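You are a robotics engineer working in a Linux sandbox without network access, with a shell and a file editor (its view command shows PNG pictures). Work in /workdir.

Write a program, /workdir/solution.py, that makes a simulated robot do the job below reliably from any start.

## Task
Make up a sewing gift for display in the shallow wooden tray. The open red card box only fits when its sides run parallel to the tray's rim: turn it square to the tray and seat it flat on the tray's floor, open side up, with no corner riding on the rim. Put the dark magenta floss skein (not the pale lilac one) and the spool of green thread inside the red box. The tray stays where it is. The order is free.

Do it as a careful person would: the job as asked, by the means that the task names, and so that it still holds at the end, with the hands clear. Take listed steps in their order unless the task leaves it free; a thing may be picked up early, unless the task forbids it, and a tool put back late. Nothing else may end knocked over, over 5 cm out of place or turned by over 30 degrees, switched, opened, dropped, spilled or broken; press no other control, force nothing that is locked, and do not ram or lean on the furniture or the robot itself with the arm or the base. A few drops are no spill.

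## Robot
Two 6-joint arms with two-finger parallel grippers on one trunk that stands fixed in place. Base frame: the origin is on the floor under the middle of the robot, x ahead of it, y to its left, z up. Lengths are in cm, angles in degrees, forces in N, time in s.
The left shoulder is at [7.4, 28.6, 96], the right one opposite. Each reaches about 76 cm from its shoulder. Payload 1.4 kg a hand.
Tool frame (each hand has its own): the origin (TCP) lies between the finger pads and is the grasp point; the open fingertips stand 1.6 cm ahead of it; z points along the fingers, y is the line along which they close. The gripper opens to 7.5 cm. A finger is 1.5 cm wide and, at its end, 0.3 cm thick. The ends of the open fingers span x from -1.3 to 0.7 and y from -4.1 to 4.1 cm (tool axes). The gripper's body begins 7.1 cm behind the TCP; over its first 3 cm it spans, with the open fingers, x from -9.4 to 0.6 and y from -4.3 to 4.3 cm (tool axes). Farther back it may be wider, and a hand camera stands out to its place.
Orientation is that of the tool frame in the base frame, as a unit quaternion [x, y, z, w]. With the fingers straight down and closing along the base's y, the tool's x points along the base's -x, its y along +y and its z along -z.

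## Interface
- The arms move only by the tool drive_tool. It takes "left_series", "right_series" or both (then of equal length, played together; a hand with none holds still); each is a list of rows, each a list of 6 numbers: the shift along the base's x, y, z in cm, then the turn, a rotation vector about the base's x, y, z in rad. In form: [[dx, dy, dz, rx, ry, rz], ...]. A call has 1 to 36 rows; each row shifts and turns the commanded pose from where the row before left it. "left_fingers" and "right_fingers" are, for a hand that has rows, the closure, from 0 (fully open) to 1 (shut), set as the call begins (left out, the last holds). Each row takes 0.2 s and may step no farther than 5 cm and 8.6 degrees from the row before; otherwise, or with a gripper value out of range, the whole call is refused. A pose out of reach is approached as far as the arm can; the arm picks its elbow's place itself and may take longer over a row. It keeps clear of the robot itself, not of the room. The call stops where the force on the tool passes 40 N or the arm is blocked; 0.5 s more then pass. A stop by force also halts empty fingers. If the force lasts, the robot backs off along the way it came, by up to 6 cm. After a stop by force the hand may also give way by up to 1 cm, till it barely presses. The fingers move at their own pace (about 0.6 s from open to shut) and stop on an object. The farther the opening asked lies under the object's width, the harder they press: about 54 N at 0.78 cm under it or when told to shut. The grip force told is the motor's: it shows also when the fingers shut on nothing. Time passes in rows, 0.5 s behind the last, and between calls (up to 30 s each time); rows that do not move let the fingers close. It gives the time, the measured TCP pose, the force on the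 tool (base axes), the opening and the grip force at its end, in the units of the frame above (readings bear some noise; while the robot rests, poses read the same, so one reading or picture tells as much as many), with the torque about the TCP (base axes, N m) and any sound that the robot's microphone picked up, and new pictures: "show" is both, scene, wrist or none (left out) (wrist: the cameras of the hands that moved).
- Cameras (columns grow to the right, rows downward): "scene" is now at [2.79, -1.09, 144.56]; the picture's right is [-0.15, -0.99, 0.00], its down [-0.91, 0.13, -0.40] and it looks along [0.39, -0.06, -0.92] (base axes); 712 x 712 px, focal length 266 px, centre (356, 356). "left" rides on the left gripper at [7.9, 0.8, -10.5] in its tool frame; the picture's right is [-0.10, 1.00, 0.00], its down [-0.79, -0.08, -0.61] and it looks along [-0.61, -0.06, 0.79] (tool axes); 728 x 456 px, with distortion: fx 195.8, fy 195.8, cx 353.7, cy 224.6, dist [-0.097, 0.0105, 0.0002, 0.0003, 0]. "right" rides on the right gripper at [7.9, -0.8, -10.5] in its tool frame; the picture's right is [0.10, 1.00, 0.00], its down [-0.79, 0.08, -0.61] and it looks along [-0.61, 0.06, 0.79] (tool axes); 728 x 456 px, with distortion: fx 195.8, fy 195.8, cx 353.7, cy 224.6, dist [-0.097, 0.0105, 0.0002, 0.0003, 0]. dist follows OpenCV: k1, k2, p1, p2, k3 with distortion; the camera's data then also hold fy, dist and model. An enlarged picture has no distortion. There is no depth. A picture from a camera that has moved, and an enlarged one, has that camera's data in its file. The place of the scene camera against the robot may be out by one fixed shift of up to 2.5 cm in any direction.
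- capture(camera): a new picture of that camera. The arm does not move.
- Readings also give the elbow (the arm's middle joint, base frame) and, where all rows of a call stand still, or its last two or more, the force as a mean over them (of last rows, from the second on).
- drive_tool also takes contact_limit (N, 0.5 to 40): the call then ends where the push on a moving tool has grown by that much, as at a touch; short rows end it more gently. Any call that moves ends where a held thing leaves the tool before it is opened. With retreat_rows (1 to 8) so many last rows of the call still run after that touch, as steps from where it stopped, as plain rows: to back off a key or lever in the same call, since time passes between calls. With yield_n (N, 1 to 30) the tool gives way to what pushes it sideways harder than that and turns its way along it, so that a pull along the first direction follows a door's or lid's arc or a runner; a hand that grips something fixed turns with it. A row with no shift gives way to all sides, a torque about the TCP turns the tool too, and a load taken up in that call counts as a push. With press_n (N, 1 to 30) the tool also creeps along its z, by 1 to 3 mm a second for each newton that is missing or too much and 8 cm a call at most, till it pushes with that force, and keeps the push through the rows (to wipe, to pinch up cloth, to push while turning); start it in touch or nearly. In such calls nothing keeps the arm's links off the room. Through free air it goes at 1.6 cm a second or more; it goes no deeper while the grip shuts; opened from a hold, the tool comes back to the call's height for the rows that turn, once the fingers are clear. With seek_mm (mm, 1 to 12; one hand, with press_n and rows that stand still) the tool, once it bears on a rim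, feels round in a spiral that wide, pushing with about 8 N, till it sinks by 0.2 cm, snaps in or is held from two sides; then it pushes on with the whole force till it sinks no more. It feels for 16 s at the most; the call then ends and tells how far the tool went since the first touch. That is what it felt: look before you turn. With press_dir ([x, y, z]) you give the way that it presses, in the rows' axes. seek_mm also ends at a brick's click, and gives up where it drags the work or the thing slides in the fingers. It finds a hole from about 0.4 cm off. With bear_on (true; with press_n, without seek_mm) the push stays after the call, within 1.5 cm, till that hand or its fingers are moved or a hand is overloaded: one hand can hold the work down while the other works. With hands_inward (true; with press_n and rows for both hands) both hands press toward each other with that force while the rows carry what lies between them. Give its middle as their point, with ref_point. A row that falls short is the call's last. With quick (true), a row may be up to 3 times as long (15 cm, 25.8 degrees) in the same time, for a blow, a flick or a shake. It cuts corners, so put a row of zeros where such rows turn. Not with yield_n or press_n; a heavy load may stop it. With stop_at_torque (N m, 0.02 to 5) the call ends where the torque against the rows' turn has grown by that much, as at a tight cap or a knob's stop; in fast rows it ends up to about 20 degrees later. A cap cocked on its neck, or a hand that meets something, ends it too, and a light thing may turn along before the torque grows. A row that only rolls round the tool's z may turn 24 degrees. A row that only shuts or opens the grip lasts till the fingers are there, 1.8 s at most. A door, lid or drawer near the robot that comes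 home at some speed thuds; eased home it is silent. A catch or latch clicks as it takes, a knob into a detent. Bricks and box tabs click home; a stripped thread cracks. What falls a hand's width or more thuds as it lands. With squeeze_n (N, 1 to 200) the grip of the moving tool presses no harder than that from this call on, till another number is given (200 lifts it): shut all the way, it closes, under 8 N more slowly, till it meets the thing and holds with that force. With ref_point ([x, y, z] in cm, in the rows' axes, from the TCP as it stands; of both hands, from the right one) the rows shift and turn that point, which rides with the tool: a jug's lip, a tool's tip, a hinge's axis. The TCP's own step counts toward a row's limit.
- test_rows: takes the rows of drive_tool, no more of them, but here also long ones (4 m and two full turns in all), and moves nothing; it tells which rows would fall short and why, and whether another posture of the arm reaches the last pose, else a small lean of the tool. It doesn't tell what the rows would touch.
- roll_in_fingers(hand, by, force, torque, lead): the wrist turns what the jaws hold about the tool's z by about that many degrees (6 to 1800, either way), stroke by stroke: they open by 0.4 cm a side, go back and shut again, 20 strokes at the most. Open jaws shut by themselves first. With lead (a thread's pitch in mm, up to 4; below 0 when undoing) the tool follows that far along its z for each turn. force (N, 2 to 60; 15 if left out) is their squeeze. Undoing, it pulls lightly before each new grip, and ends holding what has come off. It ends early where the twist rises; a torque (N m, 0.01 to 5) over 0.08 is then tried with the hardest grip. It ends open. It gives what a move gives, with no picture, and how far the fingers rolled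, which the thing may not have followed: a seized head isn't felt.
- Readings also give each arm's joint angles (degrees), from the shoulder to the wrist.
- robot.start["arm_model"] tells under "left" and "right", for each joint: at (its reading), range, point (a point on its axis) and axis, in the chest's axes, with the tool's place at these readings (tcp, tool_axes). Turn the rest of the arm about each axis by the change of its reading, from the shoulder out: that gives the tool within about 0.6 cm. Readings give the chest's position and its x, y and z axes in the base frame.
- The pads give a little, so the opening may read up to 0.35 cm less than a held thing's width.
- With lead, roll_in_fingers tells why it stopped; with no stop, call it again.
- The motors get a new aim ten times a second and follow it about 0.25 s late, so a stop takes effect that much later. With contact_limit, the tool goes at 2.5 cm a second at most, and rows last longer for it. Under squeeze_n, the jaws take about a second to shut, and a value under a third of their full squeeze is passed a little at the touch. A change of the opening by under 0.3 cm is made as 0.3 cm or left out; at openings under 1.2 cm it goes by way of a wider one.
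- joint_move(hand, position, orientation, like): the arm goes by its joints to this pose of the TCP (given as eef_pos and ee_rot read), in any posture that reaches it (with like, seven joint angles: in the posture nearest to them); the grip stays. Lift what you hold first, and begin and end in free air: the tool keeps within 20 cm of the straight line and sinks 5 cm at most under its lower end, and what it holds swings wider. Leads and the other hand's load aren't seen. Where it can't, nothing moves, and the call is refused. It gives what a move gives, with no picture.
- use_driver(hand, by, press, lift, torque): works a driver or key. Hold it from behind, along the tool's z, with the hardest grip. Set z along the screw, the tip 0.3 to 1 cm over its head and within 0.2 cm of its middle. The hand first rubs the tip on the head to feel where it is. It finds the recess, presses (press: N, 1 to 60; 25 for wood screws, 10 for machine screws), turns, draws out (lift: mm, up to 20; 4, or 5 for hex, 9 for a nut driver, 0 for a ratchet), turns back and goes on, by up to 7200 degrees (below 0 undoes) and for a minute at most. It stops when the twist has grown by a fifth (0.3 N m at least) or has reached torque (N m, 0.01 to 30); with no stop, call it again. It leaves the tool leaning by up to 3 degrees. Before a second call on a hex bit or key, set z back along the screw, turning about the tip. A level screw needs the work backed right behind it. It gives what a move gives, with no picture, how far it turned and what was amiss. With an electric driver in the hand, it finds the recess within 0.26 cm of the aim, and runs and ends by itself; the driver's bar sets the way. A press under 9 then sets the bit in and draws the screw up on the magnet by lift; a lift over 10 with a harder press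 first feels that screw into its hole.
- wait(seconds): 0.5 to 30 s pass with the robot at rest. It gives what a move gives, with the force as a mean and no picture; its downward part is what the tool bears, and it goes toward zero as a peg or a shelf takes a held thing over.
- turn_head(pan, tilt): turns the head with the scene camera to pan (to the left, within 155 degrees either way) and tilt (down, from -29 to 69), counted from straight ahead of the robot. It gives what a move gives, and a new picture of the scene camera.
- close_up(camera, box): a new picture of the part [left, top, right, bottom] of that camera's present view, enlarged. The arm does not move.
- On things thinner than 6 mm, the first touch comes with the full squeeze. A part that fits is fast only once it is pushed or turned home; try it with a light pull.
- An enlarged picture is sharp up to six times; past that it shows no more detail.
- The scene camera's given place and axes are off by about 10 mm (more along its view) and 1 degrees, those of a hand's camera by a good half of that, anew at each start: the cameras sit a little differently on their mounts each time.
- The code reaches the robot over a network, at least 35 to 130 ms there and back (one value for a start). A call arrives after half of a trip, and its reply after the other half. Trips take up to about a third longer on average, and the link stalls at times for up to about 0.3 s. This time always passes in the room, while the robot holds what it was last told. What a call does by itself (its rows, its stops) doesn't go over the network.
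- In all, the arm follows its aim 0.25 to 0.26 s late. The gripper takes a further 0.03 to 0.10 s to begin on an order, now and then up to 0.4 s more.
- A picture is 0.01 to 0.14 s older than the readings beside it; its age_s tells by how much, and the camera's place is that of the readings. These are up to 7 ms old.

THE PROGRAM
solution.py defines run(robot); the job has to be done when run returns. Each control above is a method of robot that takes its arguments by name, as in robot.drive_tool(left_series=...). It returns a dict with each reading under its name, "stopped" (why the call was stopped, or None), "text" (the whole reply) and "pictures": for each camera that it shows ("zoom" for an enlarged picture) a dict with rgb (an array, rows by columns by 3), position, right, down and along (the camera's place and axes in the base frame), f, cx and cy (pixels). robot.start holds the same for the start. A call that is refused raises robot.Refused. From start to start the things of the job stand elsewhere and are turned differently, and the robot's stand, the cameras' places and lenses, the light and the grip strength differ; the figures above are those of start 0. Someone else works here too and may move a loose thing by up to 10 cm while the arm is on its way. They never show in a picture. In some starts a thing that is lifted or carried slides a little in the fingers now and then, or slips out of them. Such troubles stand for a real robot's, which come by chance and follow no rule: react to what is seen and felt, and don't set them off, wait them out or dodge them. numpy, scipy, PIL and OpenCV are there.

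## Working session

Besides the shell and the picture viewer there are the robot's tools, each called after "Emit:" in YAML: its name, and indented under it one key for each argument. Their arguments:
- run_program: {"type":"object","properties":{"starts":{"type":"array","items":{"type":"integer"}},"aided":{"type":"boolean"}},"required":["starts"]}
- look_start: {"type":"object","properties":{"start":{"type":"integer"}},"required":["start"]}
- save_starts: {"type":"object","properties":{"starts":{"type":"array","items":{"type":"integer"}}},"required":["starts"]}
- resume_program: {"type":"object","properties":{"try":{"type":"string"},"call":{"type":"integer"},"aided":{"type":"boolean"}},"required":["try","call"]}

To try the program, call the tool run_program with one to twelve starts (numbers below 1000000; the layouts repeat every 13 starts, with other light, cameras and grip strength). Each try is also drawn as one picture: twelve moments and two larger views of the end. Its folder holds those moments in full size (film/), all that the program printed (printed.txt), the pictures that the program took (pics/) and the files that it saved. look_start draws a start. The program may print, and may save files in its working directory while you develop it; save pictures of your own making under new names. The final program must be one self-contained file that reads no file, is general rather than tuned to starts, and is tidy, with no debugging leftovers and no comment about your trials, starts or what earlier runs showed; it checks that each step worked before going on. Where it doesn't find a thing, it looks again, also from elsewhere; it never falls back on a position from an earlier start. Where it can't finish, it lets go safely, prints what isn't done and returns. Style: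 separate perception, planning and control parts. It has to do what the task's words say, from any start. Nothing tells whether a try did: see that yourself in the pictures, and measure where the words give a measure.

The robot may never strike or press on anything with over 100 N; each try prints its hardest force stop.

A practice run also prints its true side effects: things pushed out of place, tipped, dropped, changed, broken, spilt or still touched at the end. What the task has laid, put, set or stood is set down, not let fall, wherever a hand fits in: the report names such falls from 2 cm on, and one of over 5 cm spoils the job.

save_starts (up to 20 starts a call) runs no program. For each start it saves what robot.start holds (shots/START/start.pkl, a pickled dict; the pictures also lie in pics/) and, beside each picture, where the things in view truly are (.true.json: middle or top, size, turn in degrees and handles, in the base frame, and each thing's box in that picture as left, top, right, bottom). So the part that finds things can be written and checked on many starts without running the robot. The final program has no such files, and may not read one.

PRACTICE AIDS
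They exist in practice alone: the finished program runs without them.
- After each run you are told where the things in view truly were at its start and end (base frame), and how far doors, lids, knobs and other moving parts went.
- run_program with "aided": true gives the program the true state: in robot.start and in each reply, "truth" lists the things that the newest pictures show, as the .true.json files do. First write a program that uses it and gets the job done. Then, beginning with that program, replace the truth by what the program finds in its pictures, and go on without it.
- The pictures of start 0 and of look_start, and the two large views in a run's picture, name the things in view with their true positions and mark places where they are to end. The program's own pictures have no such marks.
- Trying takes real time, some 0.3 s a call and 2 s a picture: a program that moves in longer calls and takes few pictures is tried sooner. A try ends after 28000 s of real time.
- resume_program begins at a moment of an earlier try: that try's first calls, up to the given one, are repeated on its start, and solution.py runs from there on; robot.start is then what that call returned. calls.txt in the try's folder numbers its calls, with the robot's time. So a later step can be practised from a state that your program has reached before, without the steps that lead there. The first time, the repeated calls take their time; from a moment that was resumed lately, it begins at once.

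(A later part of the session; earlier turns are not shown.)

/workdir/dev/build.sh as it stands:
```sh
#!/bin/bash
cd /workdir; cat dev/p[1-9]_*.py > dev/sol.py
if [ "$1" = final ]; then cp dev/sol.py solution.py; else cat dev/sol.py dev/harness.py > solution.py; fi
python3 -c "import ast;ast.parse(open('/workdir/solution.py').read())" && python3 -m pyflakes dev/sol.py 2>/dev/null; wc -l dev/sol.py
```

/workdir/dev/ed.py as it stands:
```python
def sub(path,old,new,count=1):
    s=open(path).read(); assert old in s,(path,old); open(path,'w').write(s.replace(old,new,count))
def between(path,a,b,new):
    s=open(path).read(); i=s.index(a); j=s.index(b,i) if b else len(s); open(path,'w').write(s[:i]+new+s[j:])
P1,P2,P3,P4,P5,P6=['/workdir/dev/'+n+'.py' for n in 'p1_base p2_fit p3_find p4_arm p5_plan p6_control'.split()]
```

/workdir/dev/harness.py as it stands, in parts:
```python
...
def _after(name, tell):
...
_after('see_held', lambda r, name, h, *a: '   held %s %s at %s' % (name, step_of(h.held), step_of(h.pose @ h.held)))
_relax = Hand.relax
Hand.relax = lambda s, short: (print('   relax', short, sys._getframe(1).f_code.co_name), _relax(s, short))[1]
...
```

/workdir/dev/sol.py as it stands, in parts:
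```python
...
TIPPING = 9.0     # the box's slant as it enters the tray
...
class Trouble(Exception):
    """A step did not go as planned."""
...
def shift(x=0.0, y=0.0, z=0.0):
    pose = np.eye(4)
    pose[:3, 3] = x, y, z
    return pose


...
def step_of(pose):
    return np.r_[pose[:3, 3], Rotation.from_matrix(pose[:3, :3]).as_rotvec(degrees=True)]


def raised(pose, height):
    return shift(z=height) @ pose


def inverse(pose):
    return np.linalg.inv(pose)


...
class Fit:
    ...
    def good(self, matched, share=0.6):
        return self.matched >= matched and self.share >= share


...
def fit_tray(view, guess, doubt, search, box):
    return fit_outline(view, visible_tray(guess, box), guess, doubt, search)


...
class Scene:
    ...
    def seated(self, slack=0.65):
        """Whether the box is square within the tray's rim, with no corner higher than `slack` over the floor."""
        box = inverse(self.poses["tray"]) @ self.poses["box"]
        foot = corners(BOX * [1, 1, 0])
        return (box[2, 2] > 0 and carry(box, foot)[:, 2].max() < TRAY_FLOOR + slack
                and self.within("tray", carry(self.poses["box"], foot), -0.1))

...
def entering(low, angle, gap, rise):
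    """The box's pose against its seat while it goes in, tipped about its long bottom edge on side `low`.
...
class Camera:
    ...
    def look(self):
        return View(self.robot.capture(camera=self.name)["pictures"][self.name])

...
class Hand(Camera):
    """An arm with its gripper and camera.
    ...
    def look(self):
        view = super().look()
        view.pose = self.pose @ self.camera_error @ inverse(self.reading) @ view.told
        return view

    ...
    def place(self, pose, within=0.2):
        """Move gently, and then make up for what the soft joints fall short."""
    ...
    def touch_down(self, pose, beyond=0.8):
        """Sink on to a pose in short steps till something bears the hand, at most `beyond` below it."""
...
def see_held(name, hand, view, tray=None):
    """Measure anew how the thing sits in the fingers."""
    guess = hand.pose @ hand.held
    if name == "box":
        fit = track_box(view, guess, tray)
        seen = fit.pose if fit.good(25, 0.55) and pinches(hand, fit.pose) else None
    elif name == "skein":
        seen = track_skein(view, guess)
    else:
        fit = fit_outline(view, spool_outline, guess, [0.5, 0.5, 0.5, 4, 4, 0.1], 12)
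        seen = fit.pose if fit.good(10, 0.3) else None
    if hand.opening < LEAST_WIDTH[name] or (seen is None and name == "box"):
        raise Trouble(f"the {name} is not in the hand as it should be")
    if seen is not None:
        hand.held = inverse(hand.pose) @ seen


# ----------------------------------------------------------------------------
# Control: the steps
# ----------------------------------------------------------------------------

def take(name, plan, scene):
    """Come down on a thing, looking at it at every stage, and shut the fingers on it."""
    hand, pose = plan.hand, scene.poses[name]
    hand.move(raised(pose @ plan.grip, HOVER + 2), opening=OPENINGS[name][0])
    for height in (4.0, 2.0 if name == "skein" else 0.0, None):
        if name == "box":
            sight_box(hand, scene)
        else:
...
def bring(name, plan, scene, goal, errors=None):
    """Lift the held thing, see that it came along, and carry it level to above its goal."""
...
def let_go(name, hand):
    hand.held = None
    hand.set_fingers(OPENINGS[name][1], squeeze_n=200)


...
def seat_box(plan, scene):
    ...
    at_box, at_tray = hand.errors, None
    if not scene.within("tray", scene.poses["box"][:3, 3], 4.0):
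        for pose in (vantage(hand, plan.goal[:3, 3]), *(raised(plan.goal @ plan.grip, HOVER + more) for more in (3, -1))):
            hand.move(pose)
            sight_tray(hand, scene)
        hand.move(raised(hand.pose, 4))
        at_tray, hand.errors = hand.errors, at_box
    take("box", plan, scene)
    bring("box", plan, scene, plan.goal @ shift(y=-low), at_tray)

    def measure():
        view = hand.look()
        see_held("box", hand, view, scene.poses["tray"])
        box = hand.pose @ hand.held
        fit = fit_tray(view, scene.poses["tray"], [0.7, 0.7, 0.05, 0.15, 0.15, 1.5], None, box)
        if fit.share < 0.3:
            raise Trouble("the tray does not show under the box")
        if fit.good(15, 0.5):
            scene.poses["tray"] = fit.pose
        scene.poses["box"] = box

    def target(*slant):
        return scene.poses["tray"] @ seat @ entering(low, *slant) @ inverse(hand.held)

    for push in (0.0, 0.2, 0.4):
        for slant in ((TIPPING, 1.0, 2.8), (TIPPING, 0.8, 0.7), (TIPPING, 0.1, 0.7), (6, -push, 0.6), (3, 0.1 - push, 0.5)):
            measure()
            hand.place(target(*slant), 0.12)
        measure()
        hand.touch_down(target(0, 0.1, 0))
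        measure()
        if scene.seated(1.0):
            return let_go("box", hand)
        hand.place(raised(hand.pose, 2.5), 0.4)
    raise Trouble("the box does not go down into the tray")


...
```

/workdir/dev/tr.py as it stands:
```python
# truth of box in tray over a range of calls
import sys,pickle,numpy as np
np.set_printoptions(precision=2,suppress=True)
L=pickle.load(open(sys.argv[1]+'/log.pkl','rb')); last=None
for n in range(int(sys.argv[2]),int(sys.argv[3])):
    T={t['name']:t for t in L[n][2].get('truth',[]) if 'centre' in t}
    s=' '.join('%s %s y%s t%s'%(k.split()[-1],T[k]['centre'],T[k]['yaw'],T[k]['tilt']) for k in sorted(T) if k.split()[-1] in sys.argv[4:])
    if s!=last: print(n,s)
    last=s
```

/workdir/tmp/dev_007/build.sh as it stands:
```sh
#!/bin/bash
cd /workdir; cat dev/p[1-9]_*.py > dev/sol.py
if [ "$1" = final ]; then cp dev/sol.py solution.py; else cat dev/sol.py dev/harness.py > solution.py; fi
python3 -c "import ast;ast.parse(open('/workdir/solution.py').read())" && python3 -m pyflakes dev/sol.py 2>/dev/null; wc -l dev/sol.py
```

```bash
cd /workdir; cat dev/t11.py; cat dev/show.py; grep -n -A3 -B12 "Trouble" runs/010_start35/trace.txt | cut -c1-220 | head -60
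```

```text
import sys; sys.path.insert(0,'/workdir/dev')
from replay import *
import io,contextlib
ims=[]
for a in sys.argv[3:]:
    run,last,*which=a.split(':')
    with contextlib.redirect_stdout(io.StringIO()): S,R,fits=replay('runs/'+run,int(last))
    for i in (which or ['-1']):
        n,v,of,g,f,st=fits[int(i)]
        print(run,n,st,f.matched,f.share,S.step_of(S.inverse(g)@f.pose))
        ims.append(draw(S,v,[(of,g,(255,200,0)),(of,f.pose,(0,255,0))],3,60))
mont(ims,'tmp/a.png',int(sys.argv[1]),int(sys.argv[2]))
import sys,pickle,cv2,numpy as np; sys.path.insert(0,'/workdir/dev')
from mont import mont
L=pickle.load(open(sys.argv[1]+'/log.pkl','rb')); ims=[]
cols=int(sys.argv[2]); w=int(sys.argv[3])
for n in sys.argv[4:]:
    n,*crop=n.split(':')
    for k,p in L[int(n)][2]['pictures'].items():
        im=cv2.imdecode(p['rgb'],1)[:,:,::-1].copy()
        if crop: a,b,c,d=map(int,crop[0].split(',')); im=im[b:d,a:c].copy()
        im=cv2.resize(im,None,fx=w/im.shape[1],fy=w/im.shape[1],interpolation=cv2.INTER_CUBIC)
        cv2.putText(im,n,(4,16),0,0.6,(0,255,0),1); ims.append(im)
mont(ims,'/workdir/tmp/a.png',cols,w)
33-      #29 capture right
34-      #30 t50 r d[ 0.07 -0.25 -4.55] r[ 0.8  1.1 -0.7] -> [45.75 -1.39 84.66] F[1.3 1.2 1.5] w7.51 
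35-      #31 capture right
36-      #32 t52 r d[0. 0. 4.] r[ 0.  0. -0.] -> [45.9  -1.26 88.97] F[ 1.   0.2 -0.6] w7.51 
37-      #33 t56 r d[  1.37 -36.    -1.5 ] r[-2.8  0.7 -7.9] -> [ 47.12 -37.21  87.76] F[-3.9  0.4  0.2] w3.60 
38-      #34 capture right
39-      #35 t59 r d[ 0.05 -0.17 -4.35] r[ 0.4 -0.7 -0.6] -> [ 47.23 -37.54  83.61] F[0.  0.9 1.7] w3.60 
40-      #36 t61 r d[-0.06  0.16 -0.2 ] r[-0.   0.1  0.4] -> [ 46.98 -37.2   83.09] F[ 0.3 -0.6  0. ] w3.60 
41-      #37 t62 r d[ 0.19 -0.18  0.32] r[-0.1 -0.5 -0.1] -> [ 47.46 -37.5   83.61] F[ 2.5 -0.8 -0.9] w3.60 
42-      #38 capture right
43-      #39 t65 r d[0.   0.   4.91] r[ 0. -0.  0.] -> [ 47.44 -37.52  88.41] F[ 1.3  0.1 -2. ] w3.60 
44-      #40 t72 r d[-17.44  -5.48   9.59] r[ -5.2 -16.  108.1] -> [ 29.79 -42.97  98.45] F[-1.2  3.  -1.7] w7.51 
45:Trouble with the box: the box does not show where it was. Looking again.
46-      #41 capture scene
47-      #42 close_up scene
48-      #43 close_up scene
--
83-   still holds True
84-      #71 t129 r d[0.   0.   2.41] r[ 0.  0. -0.] -> [45.77 -0.65 85.94] F[-1.5  0.9 -2.1] w0.03 
85-      #72 t136 r d[  1.37 -47.17  -0.2 ] r[-10.2  -4.6  -3.5] -> [ 47.18 -47.7   86.65] F[-3.8  2.3 -0.8] w0.03 
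86-      #73 t141 r d[-0.04 -0.12 -6.51] r[-0.3  0.8 -0.3] -> [ 47.35 -47.78  80.28] F[-1.1  0.1  2.3] w0.03 
87-      #74 t142 r d[-0.21 -0.04 -0.5 ] r[-0.   0.5 -0.3] -> [ 47.08 -47.89  79.71] F[-0.7  0.5  2.3] w0.03 
88-      #75 t144 r d[ 0.06  0.07 -0.5 ] r[-0.1 -0.1  0.2] -> [ 47.08 -47.71  79.46] F[-3.7  0.7  3.2] w0.03 
89-      #76 t145 r d[ 0.06 -0.11 -0.5 ] r[-0.2 -0.3 -0. ] -> [ 47.16 -47.97  79.42] F[-1.7  0.5  4.2] w0.03 
90-   relax [ 0.12  0.53  1.01 -1.52 -0.27  0.11] touch_down
91-      #77 t147 r d[ 0.08 -0.05  0.59] r[ 0.2 -0.1  0. ] -> [ 47.16 -48.    79.46] F[-1.4  1.6  2.2] w0.03 
92-      #78 t149 r d[0. 0. 0.] r[0. 0. 0.] -> [ 47.16 -48.    79.46] F[-1.6  1.6  1.4] w1.26 
93-      #79 t152 r d[0.   0.   9.26] r[0. 0. 0.] -> [ 47.66 -48.18  88.61] F[ 0.2  0.4 -1.9] w1.26 
94-      #80 t159 r d[-17.66   5.18   9.39] r[ -4.5 -16.3 103.1] -> [ 29.85 -43.03  98.33] F[ 0.8  0.8 -2.7] w7.48 
95:Trouble with the box: the tray does not show under the box. Looking again.
96-      #81 capture scene
97-      #82 close_up scene
98-      #83 close_up scene
```

```bash
cd /workdir; sed -n 62,84p runs/010_start35/trace.txt | cut -c1-200; python3 dev/t11.py 2 800 010_start35:69:-1 010_start35:66:-1
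```

```text
      #53 capture right
      #54 t93 r d[0. 0. 4.] r[ 0.  0. -0.] -> [46.02 -1.19 89.7 ] F[-2.6 -1.1 -0.1] w7.51 
      #55 t98 r d[  1.35 -46.45  -2.26] r[-3.3  1.6 -3.6] -> [ 47.4  -47.61  87.77] F[-5.1  2.5  0.3] w3.60 
      #56 capture right
      #57 t101 r d[-0.26 -0.27 -4.28] r[ 0.3 -0.3  0.1] -> [ 47.25 -47.91  83.6 ] F[0.3 1.2 1.4] w3.60 
      #58 capture right
      #59 t104 r d[-0.1   0.07 -4.13] r[ 0.3 -0.2  0.1] -> [ 47.15 -47.8   79.44] F[-0.2  0.1  1.1] w3.60 
      #60 capture right
      #61 t107 r d[0. 0. 0.] r[0. 0. 0.] -> [ 47.14 -47.82  79.44] F[-0.2  0.   1. ] w0.03 
      #62 t111 r d[ 0.   -0.    6.89] r[ 0. -0.  0.] -> [ 47.15 -47.81  85.9 ] F[ 1.1  0.2 -2.5] w0.03 
      #63 t113 r d[-0.01 -0.01  0.43] r[ 0.  -0.2  0.1] -> [ 47.21 -47.79  86.36] F[ 0.6  0.1 -2.1] w0.03 
      #64 capture right
   held box [   2.21    7.44    2.35 -119.15 -119.75   14.99] at [ 54.76 -42.87  82.84   0.09  -0.2   26.95]
      #65 t121 r d[-2.02 47.5   0.05] r[2.4 0.5 3.7] -> [45.33 -0.61 86.71] F[-6.  -5.2 -1.6] w0.03 
      #66 capture right
   held box [   2.22    7.46    2.34 -119.15 -119.74   15.14] at [51.97  3.92 83.03 -0.07  0.15 30.48]
      #67 t124 r d[ 0.24 -0.02 -3.35] r[7.8 4.3 0.4] -> [45.48 -0.45 83.07] F[3.7 3.5 1.6] w0.03 
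      #68 t126 r d[ 0.09 -0.18  0.29] r[ 0.5 -0.2 -0.4] -> [45.58 -0.64 83.33] F[ 2.   2.3 -1.1] w0.03 
      #69 capture right
   held box [   2.23    7.5     2.3  -119.23 -119.76   15.3 ] at [52.02  4.31 80.01  8.85  2.19 30.75]
      #70 capture right
   still holds True
      #71 t129 r d[0.   0.   2.41] r[ 0.  0. -0.] -> [45.77 -0.65 85.94] F[-1.5  0.9 -2.1] w0.03 
010_start35 69 ['fit_tray', 'measure', 'seat_box'] 9 0.2903225806451613 [ 0.11  0.02  0.   -0.    0.   -0.11]
010_start35 66 ['fit_tray', 'measure', 'seat_box'] 35 0.7446808510638298 [-0.12  0.23  0.01 -0.    0.01  0.09]
```

View /workdir/tmp/a.png

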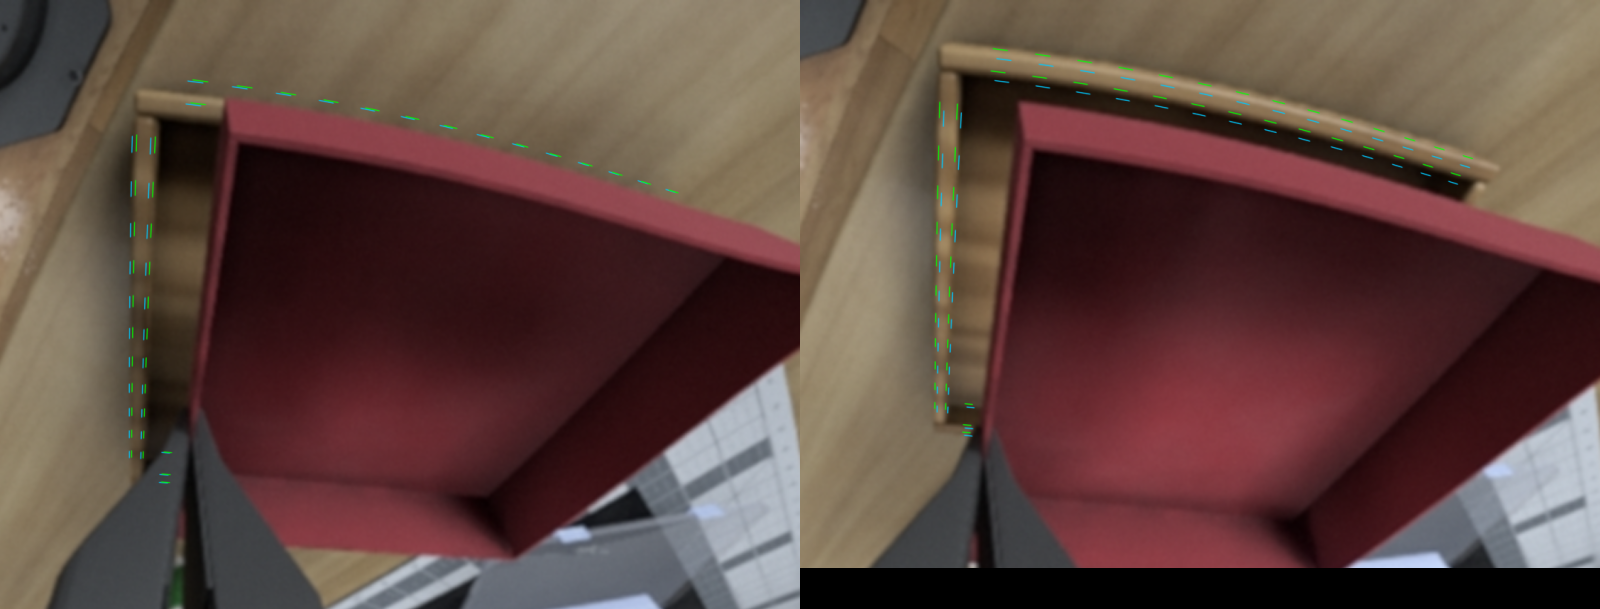

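```bash
cd /workdir; sed -n 1,46p runs/010_start35/trace.txt | cut -c1-200; python3 dev/tr.py runs/010_start35 20 45 box tray
```

```text
      #1 turn_head 
      #2 t4 l d[ 16.18  21.44 -10.56] r[ 0.6 -0.1  0.3] -> [41.98 29.82 91.84] F[-4.5  0.  -1. ] w7.51 
      #3 close_up left
      #4 t7 l d[-3.98 12.18  0.16] r[-0.3 -0.2 -0.1] -> [38.05 41.97 92.24] F[ 2.2 -0.6 -1.1] w7.51 
      #5 close_up left
      #6 t9 l d[-0.05 10.03 -0.24] r[ 0.   0.2 -0.3] -> [37.99 52.1  91.95] F[-4.2 -2.4 -1.1] w7.51 
      #7 close_up left
      #8 t13 l d[-7.99 -9.1   6.05] r[-11.9 -32.3 -39.8] -> [30.37 43.14 98.35] F[2.3 2.  1.8] w7.51 
      #9 t16 r d[18.59 19.86 -6.53] r[ 0.5 -0.   0.1] -> [ 42.12 -30.13  91.83] F[-4.5 -0.4 -1.4] w7.51 
      #10 close_up right
      #11 t18 r d[ -4.12 -11.87   0.17] r[-0.3  0.5  0.1] -> [ 38.25 -42.06  92.27] F[ 1.9 -0.3  0.1] w7.51 
      #12 close_up right
      #13 t20 r d[-0.25 -9.94 -0.27] r[0.2 0.2 0.1] -> [ 37.86 -52.08  91.99] F[-5.3  3.1 -0.4] w7.51 
      #14 close_up right
      #15 t25 r d[-7.86  9.08  6.01] r[ 11.7 -32.6  39.8] -> [ 30.24 -43.05  98.3 ] F[ 2.9 -0.3  0.5] w7.51 
      #16 capture scene
      #17 close_up scene
      #18 close_up scene
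      #19 close_up scene
      #20 close_up scene
      #21 close_up scene
      #22 close_up scene
scene 75.87 tray[52.3   3.38 75.87  0.    0.   30.75] box[ 54.75 -33.15  75.87   0.     0.    22.18] skein[66.14 30.22 75.87  0.    0.   25.26] spool[ 55.67 -13.91  75.85  -0.29  -0.26  -0.  ] ['box',
plan box right 2.9 [ -7.43  -1.68   2.88 119.27 119.27 -15.7 ]
      #23 t38 r d[19.23 10.24 -0.58] r[ -4.4  14.3 -43.6] -> [ 49.46 -33.04  97.64] F[-2.8  0.2 -1.8] w7.51 
      #24 capture right
      #25 close_up right
errors right [ 1.25 -0.25 -0.71] [-0.38  0.23 -0.15] cam [-0.94  0.16 -0.44]
plan box right 1.2 [ -7.43  -1.68   2.88 119.27 119.27 -15.7 ]
      #26 t42 r d[-4.51 32.27  1.3 ] r[ 0.2 -5.  39.4] -> [45.1  -0.66 98.84] F[-5.2 -4.7 -2.7] w7.51 
      #27 capture right
      #28 t48 r d[  0.36  -0.49 -10.05] r[  3.    8.8 -94.5] -> [45.66 -1.08 89.32] F[-0.6  0.   0.6] w7.51 
      #29 capture right
      #30 t50 r d[ 0.07 -0.25 -4.55] r[ 0.8  1.1 -0.7] -> [45.75 -1.39 84.66] F[1.3 1.2 1.5] w7.51 
      #31 capture right
      #32 t52 r d[0. 0. 4.] r[ 0.  0. -0.] -> [45.9  -1.26 88.97] F[ 1.   0.2 -0.6] w7.51 
      #33 t56 r d[  1.37 -36.    -1.5 ] r[-2.8  0.7 -7.9] -> [ 47.12 -37.21  87.76] F[-3.9  0.4  0.2] w3.60 
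      #34 capture right
      #35 t59 r d[ 0.05 -0.17 -4.35] r[ 0.4 -0.7 -0.6] -> [ 47.23 -37.54  83.61] F[0.  0.9 1.7] w3.60 
      #36 t61 r d[-0.06  0.16 -0.2 ] r[-0.   0.1  0.4] -> [ 46.98 -37.2   83.09] F[ 0.3 -0.6  0. ] w3.60 
      #37 t62 r d[ 0.19 -0.18  0.32] r[-0.1 -0.5 -0.1] -> [ 47.46 -37.5   83.61] F[ 2.5 -0.8 -0.9] w3.60 
      #38 capture right
      #39 t65 r d[0.   0.   4.91] r[ 0. -0.  0.] -> [ 47.44 -37.52  88.41] F[ 1.3  0.1 -2. ] w3.60 
      #40 t72 r d[-17.44  -5.48   9.59] r[ -5.2 -16.  108.1] -> [ 29.79 -42.97  98.45] F[-1.2  3.  -1.7] w7.51 
Trouble with the box: the box does not show where it was. Looking again.
      #41 capture scene
20 box [53.5, -33.2, 77.7] y-159.0 t0
23 tray [51.5, 3.3, 77.1] y-150.0 t0 box [53.5, -33.2, 77.7] y-159.0 t0
27 tray [51.5, 3.3, 77.1] y-150.0 t0 box [53.5, -33.2, 77.7] y-159.0 t0 box [80.1, -14.9, 77.3] y137.0 t0
29 tray [51.5, 3.3, 77.1] y-150.0 t0 box [53.5, -33.2, 77.7] y-159.0 t0
34 tray [51.5, 3.3, 77.1] y-150.0 t0 box [53.5, -33.2, 77.7] y-159.0 t0 box [80.1, -14.9, 77.3] y137.0 t0
35 tray [51.5, 3.3, 77.1] y-150.0 t0 box [53.2, -43.0, 77.7] y-154.0 t0 box [80.1, -14.9, 77.3] y137.0 t0
38 tray [51.5, 3.3, 77.1] y-150.0 t0 box [53.2, -43.0, 77.7] y-154.0 t0
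40 box [53.2, -43.0, 77.7] y-154.0 t0
```

```bash
cd /workdir; cat > tmp/e.py <<'EOF'
from ed import *
sub(P6, '''    def measure():
        view = hand.look()
        see_held("box", hand, view, scene.poses["tray"])
        box = hand.pose @ hand.held
        fit = fit_tray(view, scene.poses["tray"], [0.7, 0.7, 0.05, 0.15, 0.15, 1.5], None, box)
        if fit.share < 0.3:
            raise Trouble("the tray does not show under the box")
        if fit.good(15, 0.5):
            scene.poses["tray"] = fit.pose
        scene.poses["box"] = box

    def target(*slant):
        return scene.poses["tray"] @ seat @ entering(low, *slant) @ inverse(hand.held)

    for push in (0.0, 0.2, 0.4):
        for slant in ((TIPPING, 1.0, 2.8), (TIPPING, 0.8, 0.7), (TIPPING, 0.1, 0.7), (6, -push, 0.6), (3, 0.1 - push, 0.5)):
            measure()
            hand.place(target(*slant), 0.12)
        measure()
        hand.touch_down(target(0, 0.1, 0))
        measure()
        if scene.seated(1.0):
            return let_go("box", hand)
        hand.place(raised(hand.pose, 2.5), 0.4)
    raise Trouble("the box does not go down into the tray")
''', '''    if see_box_over_tray(hand, scene).share < 0.3:
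        raise Trouble("the tray does not show under the box")

    def target(angle, gap, rise):
        return scene.poses["tray"] @ seat @ entering(low, angle, gap, rise) @ inverse(hand.held)

    for push in (0.0, 0.2, 0.4):
        for slant in ((TIPPING, 1.0, 2.8), (TIPPING, 0.8, 0.7), (TIPPING, 0.1, 0.7),
                      (6, -push, 0.6), (3, 0.1 - push, 0.5)):
            hand.place(target(*slant), 0.12)
            see_box_over_tray(hand, scene)
        hand.touch_down(target(0, 0.1, 0))
        see_box_over_tray(hand, scene)
        if scene.seated(1.0):
            return let_go("box", hand)
        hand.place(raised(hand.pose, 2.5), 0.4)
        see_box_over_tray(hand, scene)
    raise Trouble("the box does not go down into the tray")
''')
sub(P6, '''    bring("box", plan, scene, plan.goal @ shift(y=-low), at_tray)

    if see''', '''    bring("box", plan, scene, plan.goal @ shift(y=-low), at_tray)
    if see''')
sub(P6, '''        hand.held = inverse(hand.pose) @ seen

''', '''        hand.held = inverse(hand.pose) @ seen


def see_box_over_tray(hand, scene):
    """Measure the held box and, as far as it shows, the tray under it; the tray's fit is returned."""
    view = hand.look()
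    see_held("box", hand, view, scene.poses["tray"])
    scene.poses["box"] = hand.pose @ hand.held
    fit = fit_tray(view, scene.poses["tray"], [0.7, 0.7, 0.05, 0.15, 0.15, 1.5], None, scene.poses["box"])
    if fit.good(15, 0.5):
        scene.poses["tray"] = fit.pose
    return fit

''')
sub('/workdir/dev/harness.py', "_relax = Hand.relax", "_after('see_box_over_tray', lambda f, *a: '   tray fit %d %.2f %s' % (f.matched, f.share, step_of(f.pose)))\n_relax = Hand.relax")
EOF
PYTHONPATH=dev python3 tmp/e.py && dev/build.sh; grep -n "measure" dev/*.py | grep -v "^dev/sol\|^dev/p" | head
```

```text
1590 dev/sol.py
dev/mkset.py:13:            if st[0] in('sight_box','see_held','measure','sight_tray'):
dev/t21.py:4:D=[d for f in sys.argv[1:] for d in pickle.load(open(f,'rb')) if d['caller']=='measure']
```

Emit:
run_program:
  starts: [40,41,42,43,44,45,46,47,48,49,50,51]
  aided: true

```text
start 40: the program ran to its end; ended at 291 s after 173 calls; force stops 0; side effects: none; picture: runs/011_start40/film.png
truly, at the start (base frame, cm): red gift box middle [44.7, -31.4, 77.7], turned 37.0 degrees; floss tray top [44.7, 11.1, 76.3], turned -110.0 degrees; magenta floss skein middle [45.4, 36.4, 76.7], turned 28.0 degrees; red gift box top [44.7, -31.4, 76.1], turned 37.0 degrees; thread spool middle [47.8, -17.9, 78.1], turned 27.0 degrees; floss tray middle [44.7, 11.1, 77.1], turned -110.0 degrees; order card middle [39.5, -77.5, 76.0], turned -93.0 degrees
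truly, at the end (base frame, cm): red gift box middle [45.2, 11.7, 78.1], turned 71.0 degrees; floss tray top [44.7, 11.1, 76.3], turned -110.0 degrees; magenta floss skein middle [45.5, 11.4, 77.2], turned 77.0 degrees; red gift box top [45.2, 11.7, 76.5], turned 71.0 degrees; thread spool middle [46.1, 6.7, 78.7], turned 21.0 degrees; order card middle [39.5, -77.5, 76.0], turned -93.0 degrees; floss tray middle [44.7, 11.1, 77.1], turned -110.0 degrees
truly, parts that move: seed bead organiser lid turns from 0 (shut) to 180 (open) degrees: 180 at the start, 180 to 180 on the way, 180 at the end; lint roller drum turns from 0 (shut) to 360 (open) degrees: -0 at the start, -0 to -0 on the way, -0 at the end; cut bead organiser lid turns from 0 (shut) to 180 (open) degrees: 180 at the start, 180 to 180 on the way, 180 at the end; spray bottle trigger turns from 0 (shut) to 20 (open) degrees: -0 at the start, -0 to -0 on the way, -0 at the end; small hoop thumbscrew turns from 0 (shut) to 1440 (open) degrees: 0 at the start, 0 to 0 on the way, 0 at the end; light box power button slides from 0 (shut) to 2 (open) mm: -0 at the start, -0 to -0 on the way, -0 at the end
Trouble with the box: the box does not show where it was. Looking again.
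Done: the box is seated in the tray, with the skein and the spool in it.

start 41: the program ran to its end; ended at 230 s after 136 calls; force stops 0; side effects: none; picture: runs/011_start41/film.png
truly, at the start (base frame, cm): red gift box middle [42.1, -22.3, 77.7], turned 30.0 degrees; floss tray top [53.5, 4.0, 76.3], turned -90.0 degrees; magenta floss skein middle [44.7, 36.0, 76.7], turned 45.0 degrees; red gift box top [42.1, -22.3, 76.1], turned 30.0 degrees; thread spool middle [40.2, 5.3, 78.1], turned 19.0 degrees; floss tray middle [53.5, 4.0, 77.1], turned -90.0 degrees; order card middle [39.5, -77.5, 76.0], turned -93.0 degrees
truly, at the end (base frame, cm): red gift box middle [53.4, 4.4, 78.1], turned 90.0 degrees; magenta floss skein middle [54.5, 4.8, 77.2], turned -6.0 degrees; red gift box top [53.4, 4.4, 76.5], turned 90.0 degrees; thread spool middle [49.8, 4.5, 78.7], turned 24.0 degrees; order card middle [39.5, -77.5, 76.0], turned -93.0 degrees
truly, parts that move: seed bead organiser lid turns from 0 (shut) to 180 (open) degrees: 180 at the start, 180 to 180 on the way, 180 at the end; lint roller drum turns from 0 (shut) to 360 (open) degrees: -0 at the start, -0 to -0 on the way, -0 at the end; cut bead organiser lid turns from 0 (shut) to 180 (open) degrees: 180 at the start, 180 to 180 on the way, 180 at the end; spray bottle trigger turns from 0 (shut) to 20 (open) degrees: -0 at the start, -0 to -0 on the way, -0 at the end; small hoop thumbscrew turns from 0 (shut) to 1440 (open) degrees: 0 at the start, 0 to 0 on the way, 0 at the end; light box power button slides from 0 (shut) to 2 (open) mm: -0 at the start, -0 to -0 on the way, -0 at the end
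Done: the box is seated in the tray, with the skein and the spool in it.

start 42: the program ran to its end; ended at 225 s after 136 calls; force stops 0; side effects: none; picture: runs/011_start42/film.png
truly, at the start (base frame, cm): red gift box middle [48.7, -31.4, 77.7], turned 99.0 degrees; floss tray top [58.5, -1.0, 76.3], turned -90.0 degrees; magenta floss skein middle [57.9, 26.4, 76.7], turned -160.0 degrees; red gift box top [48.7, -31.4, 76.1], turned 99.0 degrees; thread spool middle [50.7, -16.5, 78.1], turned 141.0 degrees; floss tray middle [58.5, -1.0, 77.1], turned -90.0 degrees; order card middle [44.5, -82.5, 76.0], turned -93.0 degrees
truly, at the end (base frame, cm): red gift box middle [58.9, -1.1, 78.1], turned 90.0 degrees; floss tray top [58.5, -1.0, 76.3], turned -90.0 degrees; magenta floss skein middle [59.7, -1.7, 77.2], turned 171.0 degrees; red gift box top [58.9, -1.1, 76.5], turned 90.0 degrees; thread spool middle [56.2, -4.5, 78.7], turned 140.0 degrees
truly, parts that move: cut bead organiser lid turns from 0 (shut) to 180 (open) degrees: 180 at the start, 180 to 180 on the way, 180 at the end; seed bead organiser lid turns from 0 (shut) to 180 (open) degrees: 180 at the start, 180 to 180 on the way, 180 at the end; light box power button slides from 0 (shut) to 2 (open) mm: -0 at the start, -0 to -0 on the way, -0 at the end; lint roller drum turns from 0 (shut) to 360 (open) degrees: -0 at the start, -0 to -0 on the way, -0 at the end
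Done: the box is seated in the tray, with the skein and the spool in it.

start 43: the program ran to its end; ended at 245 s after 146 calls; force stops 0; side effects: none; picture: runs/011_start43/film.png
truly, at the start (base frame, cm): red gift box middle [47.6, -22.4, 77.7], turned 40.0 degrees; floss tray top [55.8, 3.6, 76.3], turned 1.0 degrees; magenta floss skein middle [47.7, 29.4, 76.7], turned -112.0 degrees; red gift box top [47.6, -22.4, 76.1], turned 40.0 degrees; thread spool middle [40.7, 6.0, 78.1], turned -21.0 degrees; order card middle [44.5, -72.5, 76.0], turned -93.0 degrees; floss tray middle [55.8, 3.6, 77.1], turned 1.0 degrees
truly, at the end (base frame, cm): red gift box middle [56.8, 3.7, 78.1], turned -179.0 degrees; magenta floss skein middle [57.4, 3.7, 77.2], turned -175.0 degrees; red gift box top [56.8, 3.7, 76.5], turned -179.0 degrees; thread spool middle [52.3, 4.1, 78.7], turned -20.0 degrees; order card middle [44.5, -72.5, 76.0], turned -93.0 degrees
truly, parts that move: seed bead organiser lid turns from 0 (shut) to 180 (open) degrees: 180 at the start, 180 to 180 on the way, 180 at the end; cut bead organiser lid turns from 0 (shut) to 180 (open) degrees: 180 at the start, 180 to 180 on the way, 180 at the end; spray bottle trigger turns from 0 (shut) to 20 (open) degrees: -0 at the start, -0 to -0 on the way, -0 at the end
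Done: the box is seated in the tray, with the skein and the spool in it.

start 44: the program ran to its end; ended at 246 s after 143 calls; force stops 0; side effects: none; picture: runs/011_start44/film.png
truly, at the start (base frame, cm): red gift box middle [47.0, -30.6, 77.7], turned 23.0 degrees; floss tray top [52.8, 4.2, 76.3], turned -92.0 degrees; magenta floss skein middle [54.0, 36.7, 76.7], turned 58.0 degrees; red gift box top [47.0, -30.6, 76.1], turned 23.0 degrees; thread spool middle [36.3, -17.2, 78.1], turned 79.0 degrees; floss tray middle [52.8, 4.2, 77.1], turned -92.0 degrees; order card middle [39.5, -77.5, 76.0], turned -93.0 degrees; brown gift box lid middle [52.5, -78.0, 79.0], turned -90.0 degrees
truly, at the end (base frame, cm): red gift box middle [52.8, 4.7, 78.1], turned 88.0 degrees; floss tray top [52.8, 4.2, 76.3], turned -92.0 degrees; magenta floss skein middle [52.5, 4.3, 77.2], turned -8.0 degrees; red gift box top [52.8, 4.7, 76.5], turned 88.0 degrees; thread spool middle [49.6, 1.8, 78.7], turned 92.0 degrees; order card middle [39.5, -77.5, 76.0], turned -93.0 degrees
truly, parts that move: seed bead organiser lid turns from 0 (shut) to 180 (open) degrees: 180 at the start, 180 to 180 on the way, 180 at the end; lint roller drum turns from 0 (shut) to 360 (open) degrees: -0 at the start, -0 to -0 on the way, -0 at the end; cut bead organiser lid turns from 0 (shut) to 180 (open) degrees: 180 at the start, 180 to 180 on the way, 180 at the end; spray bottle trigger turns from 0 (shut) to 20 (open) degrees: -0 at the start, -0 to -0 on the way, -0 at the end; light box power button slides from 0 (shut) to 2 (open) mm: -0 at the start, -0 to -0 on the way, -0 at the end
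Done: the box is seated in the tray, with the skein and the spool in it.

start 45: the program ran to its end; ended at 268 s after 148 calls; force stops 0; side effects: none; picture: runs/011_start45/film.png
truly, at the start (base frame, cm): red gift box middle [50.6, -24.5, 77.7], turned -74.0 degrees; floss tray top [43.4, 10.5, 76.3], turned -35.0 degrees; magenta floss skein middle [55.5, 37.2, 76.7], turned -4.0 degrees; red gift box top [50.6, -24.5, 76.1], turned -74.0 degrees; thread spool middle [43.3, -5.5, 78.1], turned 4.0 degrees; floss tray middle [43.4, 10.5, 77.1], turned -35.0 degrees; order card middle [39.5, -77.5, 76.0], turned -93.0 degrees
truly, at the end (base frame, cm): red gift box middle [44.2, 10.2, 78.1], turned -35.0 degrees; floss tray top [43.4, 10.5, 76.3], turned -35.0 degrees; magenta floss skein middle [44.8, 10.1, 77.2], turned -28.0 degrees; red gift box top [44.2, 10.2, 76.5], turned -35.0 degrees; thread spool middle [40.0, 10.7, 78.7], turned -2.0 degrees; order card middle [39.5, -77.5, 76.0], turned -93.0 degrees; floss tray middle [43.4, 10.5, 77.1], turned -35.0 degrees
truly, parts that move: seed bead organiser lid turns from 0 (shut) to 180 (open) degrees: 180 at the start, 180 to 180 on the way, 180 at the end; lint roller drum turns from 0 (shut) to 360 (open) degrees: -0 at the start, -0 to -0 on the way, -0 at the end; cut bead organiser lid turns from 0 (shut) to 180 (open) degrees: 180 at the start, 180 to 180 on the way, 180 at the end; spray bottle trigger turns from 0 (shut) to 20 (open) degrees: -0 at the start, -0 to -0 on the way, -0 at the end; light box power button slides from 0 (shut) to 2 (open) mm: -0 at the start, -0 to -0 on the way, -0 at the end; small hoop thumbscrew turns from 0 (shut) to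 1440 (open) degrees: 0 at the start, 0 to 0 on the way, 0 at the end
Done: the box is seated in the tray, with the skein and the spool in it.

start 46: the program ran to its end; ended at 233 s after 142 calls; force stops 0; side effects: none; picture: runs/011_start46/film.png
truly, at the start (base frame, cm): red gift box middle [44.9, -33.3, 77.7], turned -31.0 degrees; floss tray top [53.5, -1.0, 76.3], turned -90.0 degrees; magenta floss skein middle [49.7, 28.7, 76.7], turned 170.0 degrees; red gift box top [44.9, -33.3, 76.1], turned -31.0 degrees; thread spool middle [37.4, -7.2, 78.1], turned -128.0 degrees; floss tray middle [53.5, -1.0, 77.1], turned -90.0 degrees; order card middle [39.5, -82.5, 76.0], turned -93.0 degrees
truly, at the end (base frame, cm): red gift box middle [53.1, -1.3, 78.1], turned -90.0 degrees; floss tray top [53.5, -1.0, 76.3], turned -90.0 degrees; magenta floss skein middle [53.5, -1.3, 77.2], turned 172.0 degrees; red gift box top [53.1, -1.3, 76.5], turned -90.0 degrees; thread spool middle [50.3, -4.7, 78.7], turned -127.0 degrees
truly, parts that move: seed bead organiser lid turns from 0 (shut) to 180 (open) degrees: 180 at the start, 180 to 180 on the way, 180 at the end; lint roller drum turns from 0 (shut) to 360 (open) degrees: -0 at the start, -0 to -0 on the way, -0 at the end; cut bead organiser lid turns from 0 (shut) to 180 (open) degrees: 180 at the start, 180 to 180 on the way, 180 at the end; spray bottle trigger turns from 0 (shut) to 20 (open) degrees: -0 at the start, -0 to -0 on the way, -0 at the end; light box power button slides from 0 (shut) to 2 (open) mm: -0 at the start, -0 to -0 on the way, -0 at the end
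Done: the box is seated in the tray, with the skein and the spool in it.

start 47: the program ran to its end; ended at 237 s after 139 calls; force stops 0; side effects: none; picture: runs/011_start47/film.png
truly, at the start (base frame, cm): red gift box middle [45.9, -26.8, 77.7], turned -34.0 degrees; floss tray top [53.5, -1.0, 76.3], turned -90.0 degrees; magenta floss skein middle [49.4, 31.6, 76.7], turned -32.0 degrees; red gift box top [45.9, -26.8, 76.1], turned -34.0 degrees; thread spool middle [42.0, 3.2, 78.1], turned -137.0 degrees; floss tray middle [53.5, -1.0, 77.1], turned -90.0 degrees; order card middle [39.5, -82.5, 76.0], turned -93.0 degrees
truly, at the end (base frame, cm): red gift box middle [53.4, -1.5, 78.1], turned -90.0 degrees; floss tray top [53.5, -1.0, 76.3], turned -90.0 degrees; magenta floss skein middle [54.2, -1.0, 77.2], turned -5.0 degrees; red gift box top [53.4, -1.5, 76.5], turned -90.0 degrees; thread spool middle [51.1, -4.9, 78.7], turned -136.0 degrees
truly, parts that move: seed bead organiser lid turns from 0 (shut) to 180 (open) degrees: 180 at the start, 180 to 180 on the way, 180 at the end; lint roller drum turns from 0 (shut) to 360 (open) degrees: -0 at the start, -0 to -0 on the way, -0 at the end; cut bead organiser lid turns from 0 (shut) to 180 (open) degrees: 180 at the start, 180 to 180 on the way, 180 at the end; spray bottle trigger turns from 0 (shut) to 20 (open) degrees: -0 at the start, -0 to -0 on the way, -0 at the end; light box power button slides from 0 (shut) to 2 (open) mm: -0 at the start, -0 to -0 on the way, -0 at the end
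Done: the box is seated in the tray, with the skein and the spool in it.

start 48: the program ran to its end; ended at 251 s after 146 calls; force stops 0; side effects: none; picture: runs/011_start48/film.png
truly, at the start (base frame, cm): red gift box middle [53.5, -33.2, 77.7], turned -159.0 degrees; floss tray top [51.5, 3.3, 76.3], turned -150.0 degrees; magenta floss skein middle [65.7, 29.7, 76.7], turned 69.0 degrees; red gift box top [53.5, -33.2, 76.1], turned -159.0 degrees; thread spool middle [54.7, -14.0, 78.1], turned 36.0 degrees; floss tray middle [51.5, 3.3, 77.1], turned -150.0 degrees
truly, at the end (base frame, cm): red gift box middle [52.2, 3.4, 78.1], turned -149.0 degrees; floss tray top [51.5, 3.3, 76.3], turned -150.0 degrees; magenta floss skein middle [53.0, 3.5, 77.2], turned 37.0 degrees; red gift box top [52.2, 3.4, 76.5], turned -149.0 degrees; thread spool middle [50.1, -0.6, 78.7], turned 36.0 degrees
truly, parts that move: cut bead organiser lid turns from 0 (shut) to 180 (open) degrees: 180 at the start, 180 to 180 on the way, 180 at the end; seed bead organiser lid turns from 0 (shut) to 180 (open) degrees: 180 at the start, 180 to 180 on the way, 180 at the end; light box power button slides from 0 (shut) to 2 (open) mm: -0 at the start, -0 to -0 on the way, -0 at the end; small hoop thumbscrew turns from 0 (shut) to 1440 (open) degrees: 0 at the start, 0 to 0 on the way, 0 at the end; lint roller drum turns from 0 (shut) to 360 (open) degrees: -0 at the start, -0 to -0 on the way, -0 at the end
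Done: the box is seated in the tray, with the skein and the spool in it.

start 49: the program ran to its end; ended at 242 s after 141 calls; force stops 0; side effects: none; picture: runs/011_start49/film.png
truly, at the start (base frame, cm): red gift box middle [49.3, -22.2, 77.7], turned -113.0 degrees; floss tray top [53.5, 4.0, 76.3], turned -90.0 degrees; magenta floss skein middle [46.3, 27.4, 76.7], turned -136.0 degrees; red gift box top [49.3, -22.2, 76.1], turned -113.0 degrees; thread spool middle [36.9, -17.5, 78.1], turned -124.0 degrees; floss tray middle [53.5, 4.0, 77.1], turned -90.0 degrees; order card middle [39.5, -77.5, 76.0], turned -93.0 degrees; brown gift box lid middle [52.5, -78.0, 79.0], turned -90.0 degrees
truly, at the end (base frame, cm): red gift box middle [53.5, 4.2, 78.1], turned -90.0 degrees; floss tray top [53.3, 4.0, 76.3], turned -90.0 degrees; magenta floss skein middle [53.7, 4.3, 77.2], turned 174.0 degrees; red gift box top [53.5, 4.2, 76.5], turned -90.0 degrees; thread spool middle [51.1, 1.6, 78.7], turned -125.0 degrees; order card middle [39.5, -77.5, 76.0], turned -93.0 degrees
truly, parts that move: seed bead organiser lid turns from 0 (shut) to 180 (open) degrees: 180 at the start, 180 to 180 on the way, 180 at the end; lint roller drum turns from 0 (shut) to 360 (open) degrees: -0 at the start, -0 to -0 on the way, -0 at the end; cut bead organiser lid turns from 0 (shut) to 180 (open) degrees: 180 at the start, 180 to 180 on the way, 180 at the end; spray bottle trigger turns from 0 (shut) to 20 (open) degrees: -0 at the start, -0 to -0 on the way, -0 at the end; light box power button slides from 0 (shut) to 2 (open) mm: -0 at the start, -0 to -0 on the way, -0 at the end; small hoop thumbscrew turns from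 0 (shut) to 1440 (open) degrees: 0 at the start, 0 to 0 on the way, 0 at the end
Done: the box is seated in the tray, with the skein and the spool in it.

start 50: the program ran to its end; ended at 236 s after 137 calls; force stops 0; side effects: none; picture: runs/011_start50/film.png
truly, at the start (base frame, cm): red gift box middle [51.4, -33.3, 77.7], turned -82.0 degrees; floss tray top [53.5, 4.0, 76.3], turned -90.0 degrees; magenta floss skein middle [46.1, 27.9, 76.7], turned -173.0 degrees; red gift box top [51.4, -33.3, 76.1], turned -82.0 degrees; thread spool middle [41.5, 9.2, 78.1], turned -92.0 degrees; floss tray middle [53.5, 4.0, 77.1], turned -90.0 degrees; order card middle [39.5, -77.5, 76.0], turned -93.0 degrees; brown gift box lid middle [52.5, -78.0, 79.0], turned -90.0 degrees
truly, at the end (base frame, cm): red gift box middle [53.8, 4.2, 78.1], turned -90.0 degrees; magenta floss skein middle [54.2, 4.2, 77.2], turned 176.0 degrees; thread spool middle [49.8, 4.5, 78.7], turned -95.0 degrees; order card middle [39.5, -77.5, 76.0], turned -93.0 degrees
truly, parts that move: seed bead organiser lid turns from 0 (shut) to 180 (open) degrees: 180 at the start, 180 to 180 on the way, 180 at the end; lint roller drum turns from 0 (shut) to 360 (open) degrees: -0 at the start, -0 to -0 on the way, -0 at the end; cut bead organiser lid turns from 0 (shut) to 180 (open) degrees: 180 at the start, 180 to 180 on the way, 180 at the end; spray bottle trigger turns from 0 (shut) to 20 (open) degrees: -0 at the start, -0 to -0 on the way, -0 at the end; light box power button slides from 0 (shut) to 2 (open) mm: -0 at the start, -0 to -0 on the way, -0 at the end; small hoop thumbscrew turns from 0 (shut) to 1440 (open) degrees: 0 at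 the start, 0 to 0 on the way, 0 at the end
Done: the box is seated in the tray, with the skein and the spool in it.

start 51: the program ran to its end; ended at 224 s after 136 calls; force stops 0; side effects: none; picture: runs/011_start51/film.png
truly, at the start (base frame, cm): red gift box middle [52.4, -26.6, 77.7], turned -106.0 degrees; floss tray top [53.1, -0.9, 76.3], turned 86.0 degrees; magenta floss skein middle [50.2, 28.3, 76.7], turned 130.0 degrees; red gift box top [52.4, -26.6, 76.1], turned -106.0 degrees; thread spool middle [40.5, -16.1, 78.1], turned 149.0 degrees; floss tray middle [53.1, -0.9, 77.1], turned 86.0 degrees; order card middle [39.5, -77.5, 76.0], turned -93.0 degrees
truly, at the end (base frame, cm): red gift box middle [53.5, -0.7, 78.1], turned -94.0 degrees; floss tray top [53.1, -0.9, 76.3], turned 86.0 degrees; magenta floss skein middle [53.8, -0.6, 77.2], turned 172.0 degrees; red gift box top [53.5, -0.7, 76.5], turned -94.0 degrees; thread spool middle [50.7, -3.8, 78.7], turned 146.0 degrees; order card middle [39.5, -77.5, 76.0], turned -93.0 degrees
truly, parts that move: seed bead organiser lid turns from 0 (shut) to 180 (open) degrees: 180 at the start, 180 to 180 on the way, 180 at the end; lint roller drum turns from 0 (shut) to 360 (open) degrees: -0 at the start, -0 to -0 on the way, -0 at the end; cut bead organiser lid turns from 0 (shut) to 180 (open) degrees: 180 at the start, 180 to 180 on the way, 180 at the end; spray bottle trigger turns from 0 (shut) to 20 (open) degrees: -0 at the start, -0 to -0 on the way, -0 at the end; light box power button slides from 0 (shut) to 2 (open) mm: -0 at the start, -0 to -0 on the way, -0 at the end
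Done: the box is seated in the tray, with the skein and the spool in it.
```

```bash
cd /workdir; python3 dev/audit.py 011; for r in runs/011_start*; do echo -n "$r: "; grep "tray fit" $r/trace.txt | awk '{printf "%s/%s ", $3,$4}'; echo; done
```

```text
011_start40 maxF 12 #35   red gift box moved [ 0.4 -9.2  0. ] y34.0 t0 | #40 Trouble with the box: the box does not show where it was. Looking again.
011_start41 maxF 11 
011_start42 maxF 13 
011_start43 maxF 10 
011_start44 maxF 11 
011_start45 maxF 11 
011_start46 maxF 13 
011_start47 maxF 8 
011_start48 maxF 13 
011_start49 maxF 12 
011_start50 maxF 9 
011_start51 maxF 14 
runs/011_start40: 54/0.92 52/0.83 55/0.82 40/0.74 44/0.86 49/0.83 45/0.85 
runs/011_start41: 66/0.84 57/0.83 41/0.76 36/0.67 44/0.86 43/0.81 36/0.77 
runs/011_start42: 59/0.79 56/0.80 48/0.76 41/0.67 41/0.69 41/0.72 42/0.72 
runs/011_start43: 48/0.71 56/0.84 36/0.51 36/0.51 37/0.56 38/0.59 35/0.54 
runs/011_start44: 60/0.80 58/0.91 55/0.86 41/0.80 42/0.84 43/0.93 40/0.87 
runs/011_start45: 65/0.94 59/0.91 38/0.64 37/0.63 38/0.73 37/0.66 32/0.62 
runs/011_start46: 45/0.67 45/0.73 46/0.77 42/0.79 41/0.80 38/0.76 39/0.78 
runs/011_start47: 52/0.75 46/0.75 48/0.79 35/0.64 39/0.74 39/0.74 37/0.74 
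runs/011_start48: 41/0.85 25/0.83 27/0.93 35/0.81 28/0.67 44/0.98 34/0.83 
runs/011_start49: 58/0.77 33/0.72 32/0.68 27/0.64 31/0.72 31/0.72 30/0.65 
runs/011_start50: 61/0.78 46/0.74 45/0.78 43/0.78 39/0.74 36/0.71 39/0.85 
runs/011_start51: 49/0.79 53/0.78 49/0.75 43/0.66 44/0.85 44/0.86 39/0.78 
```

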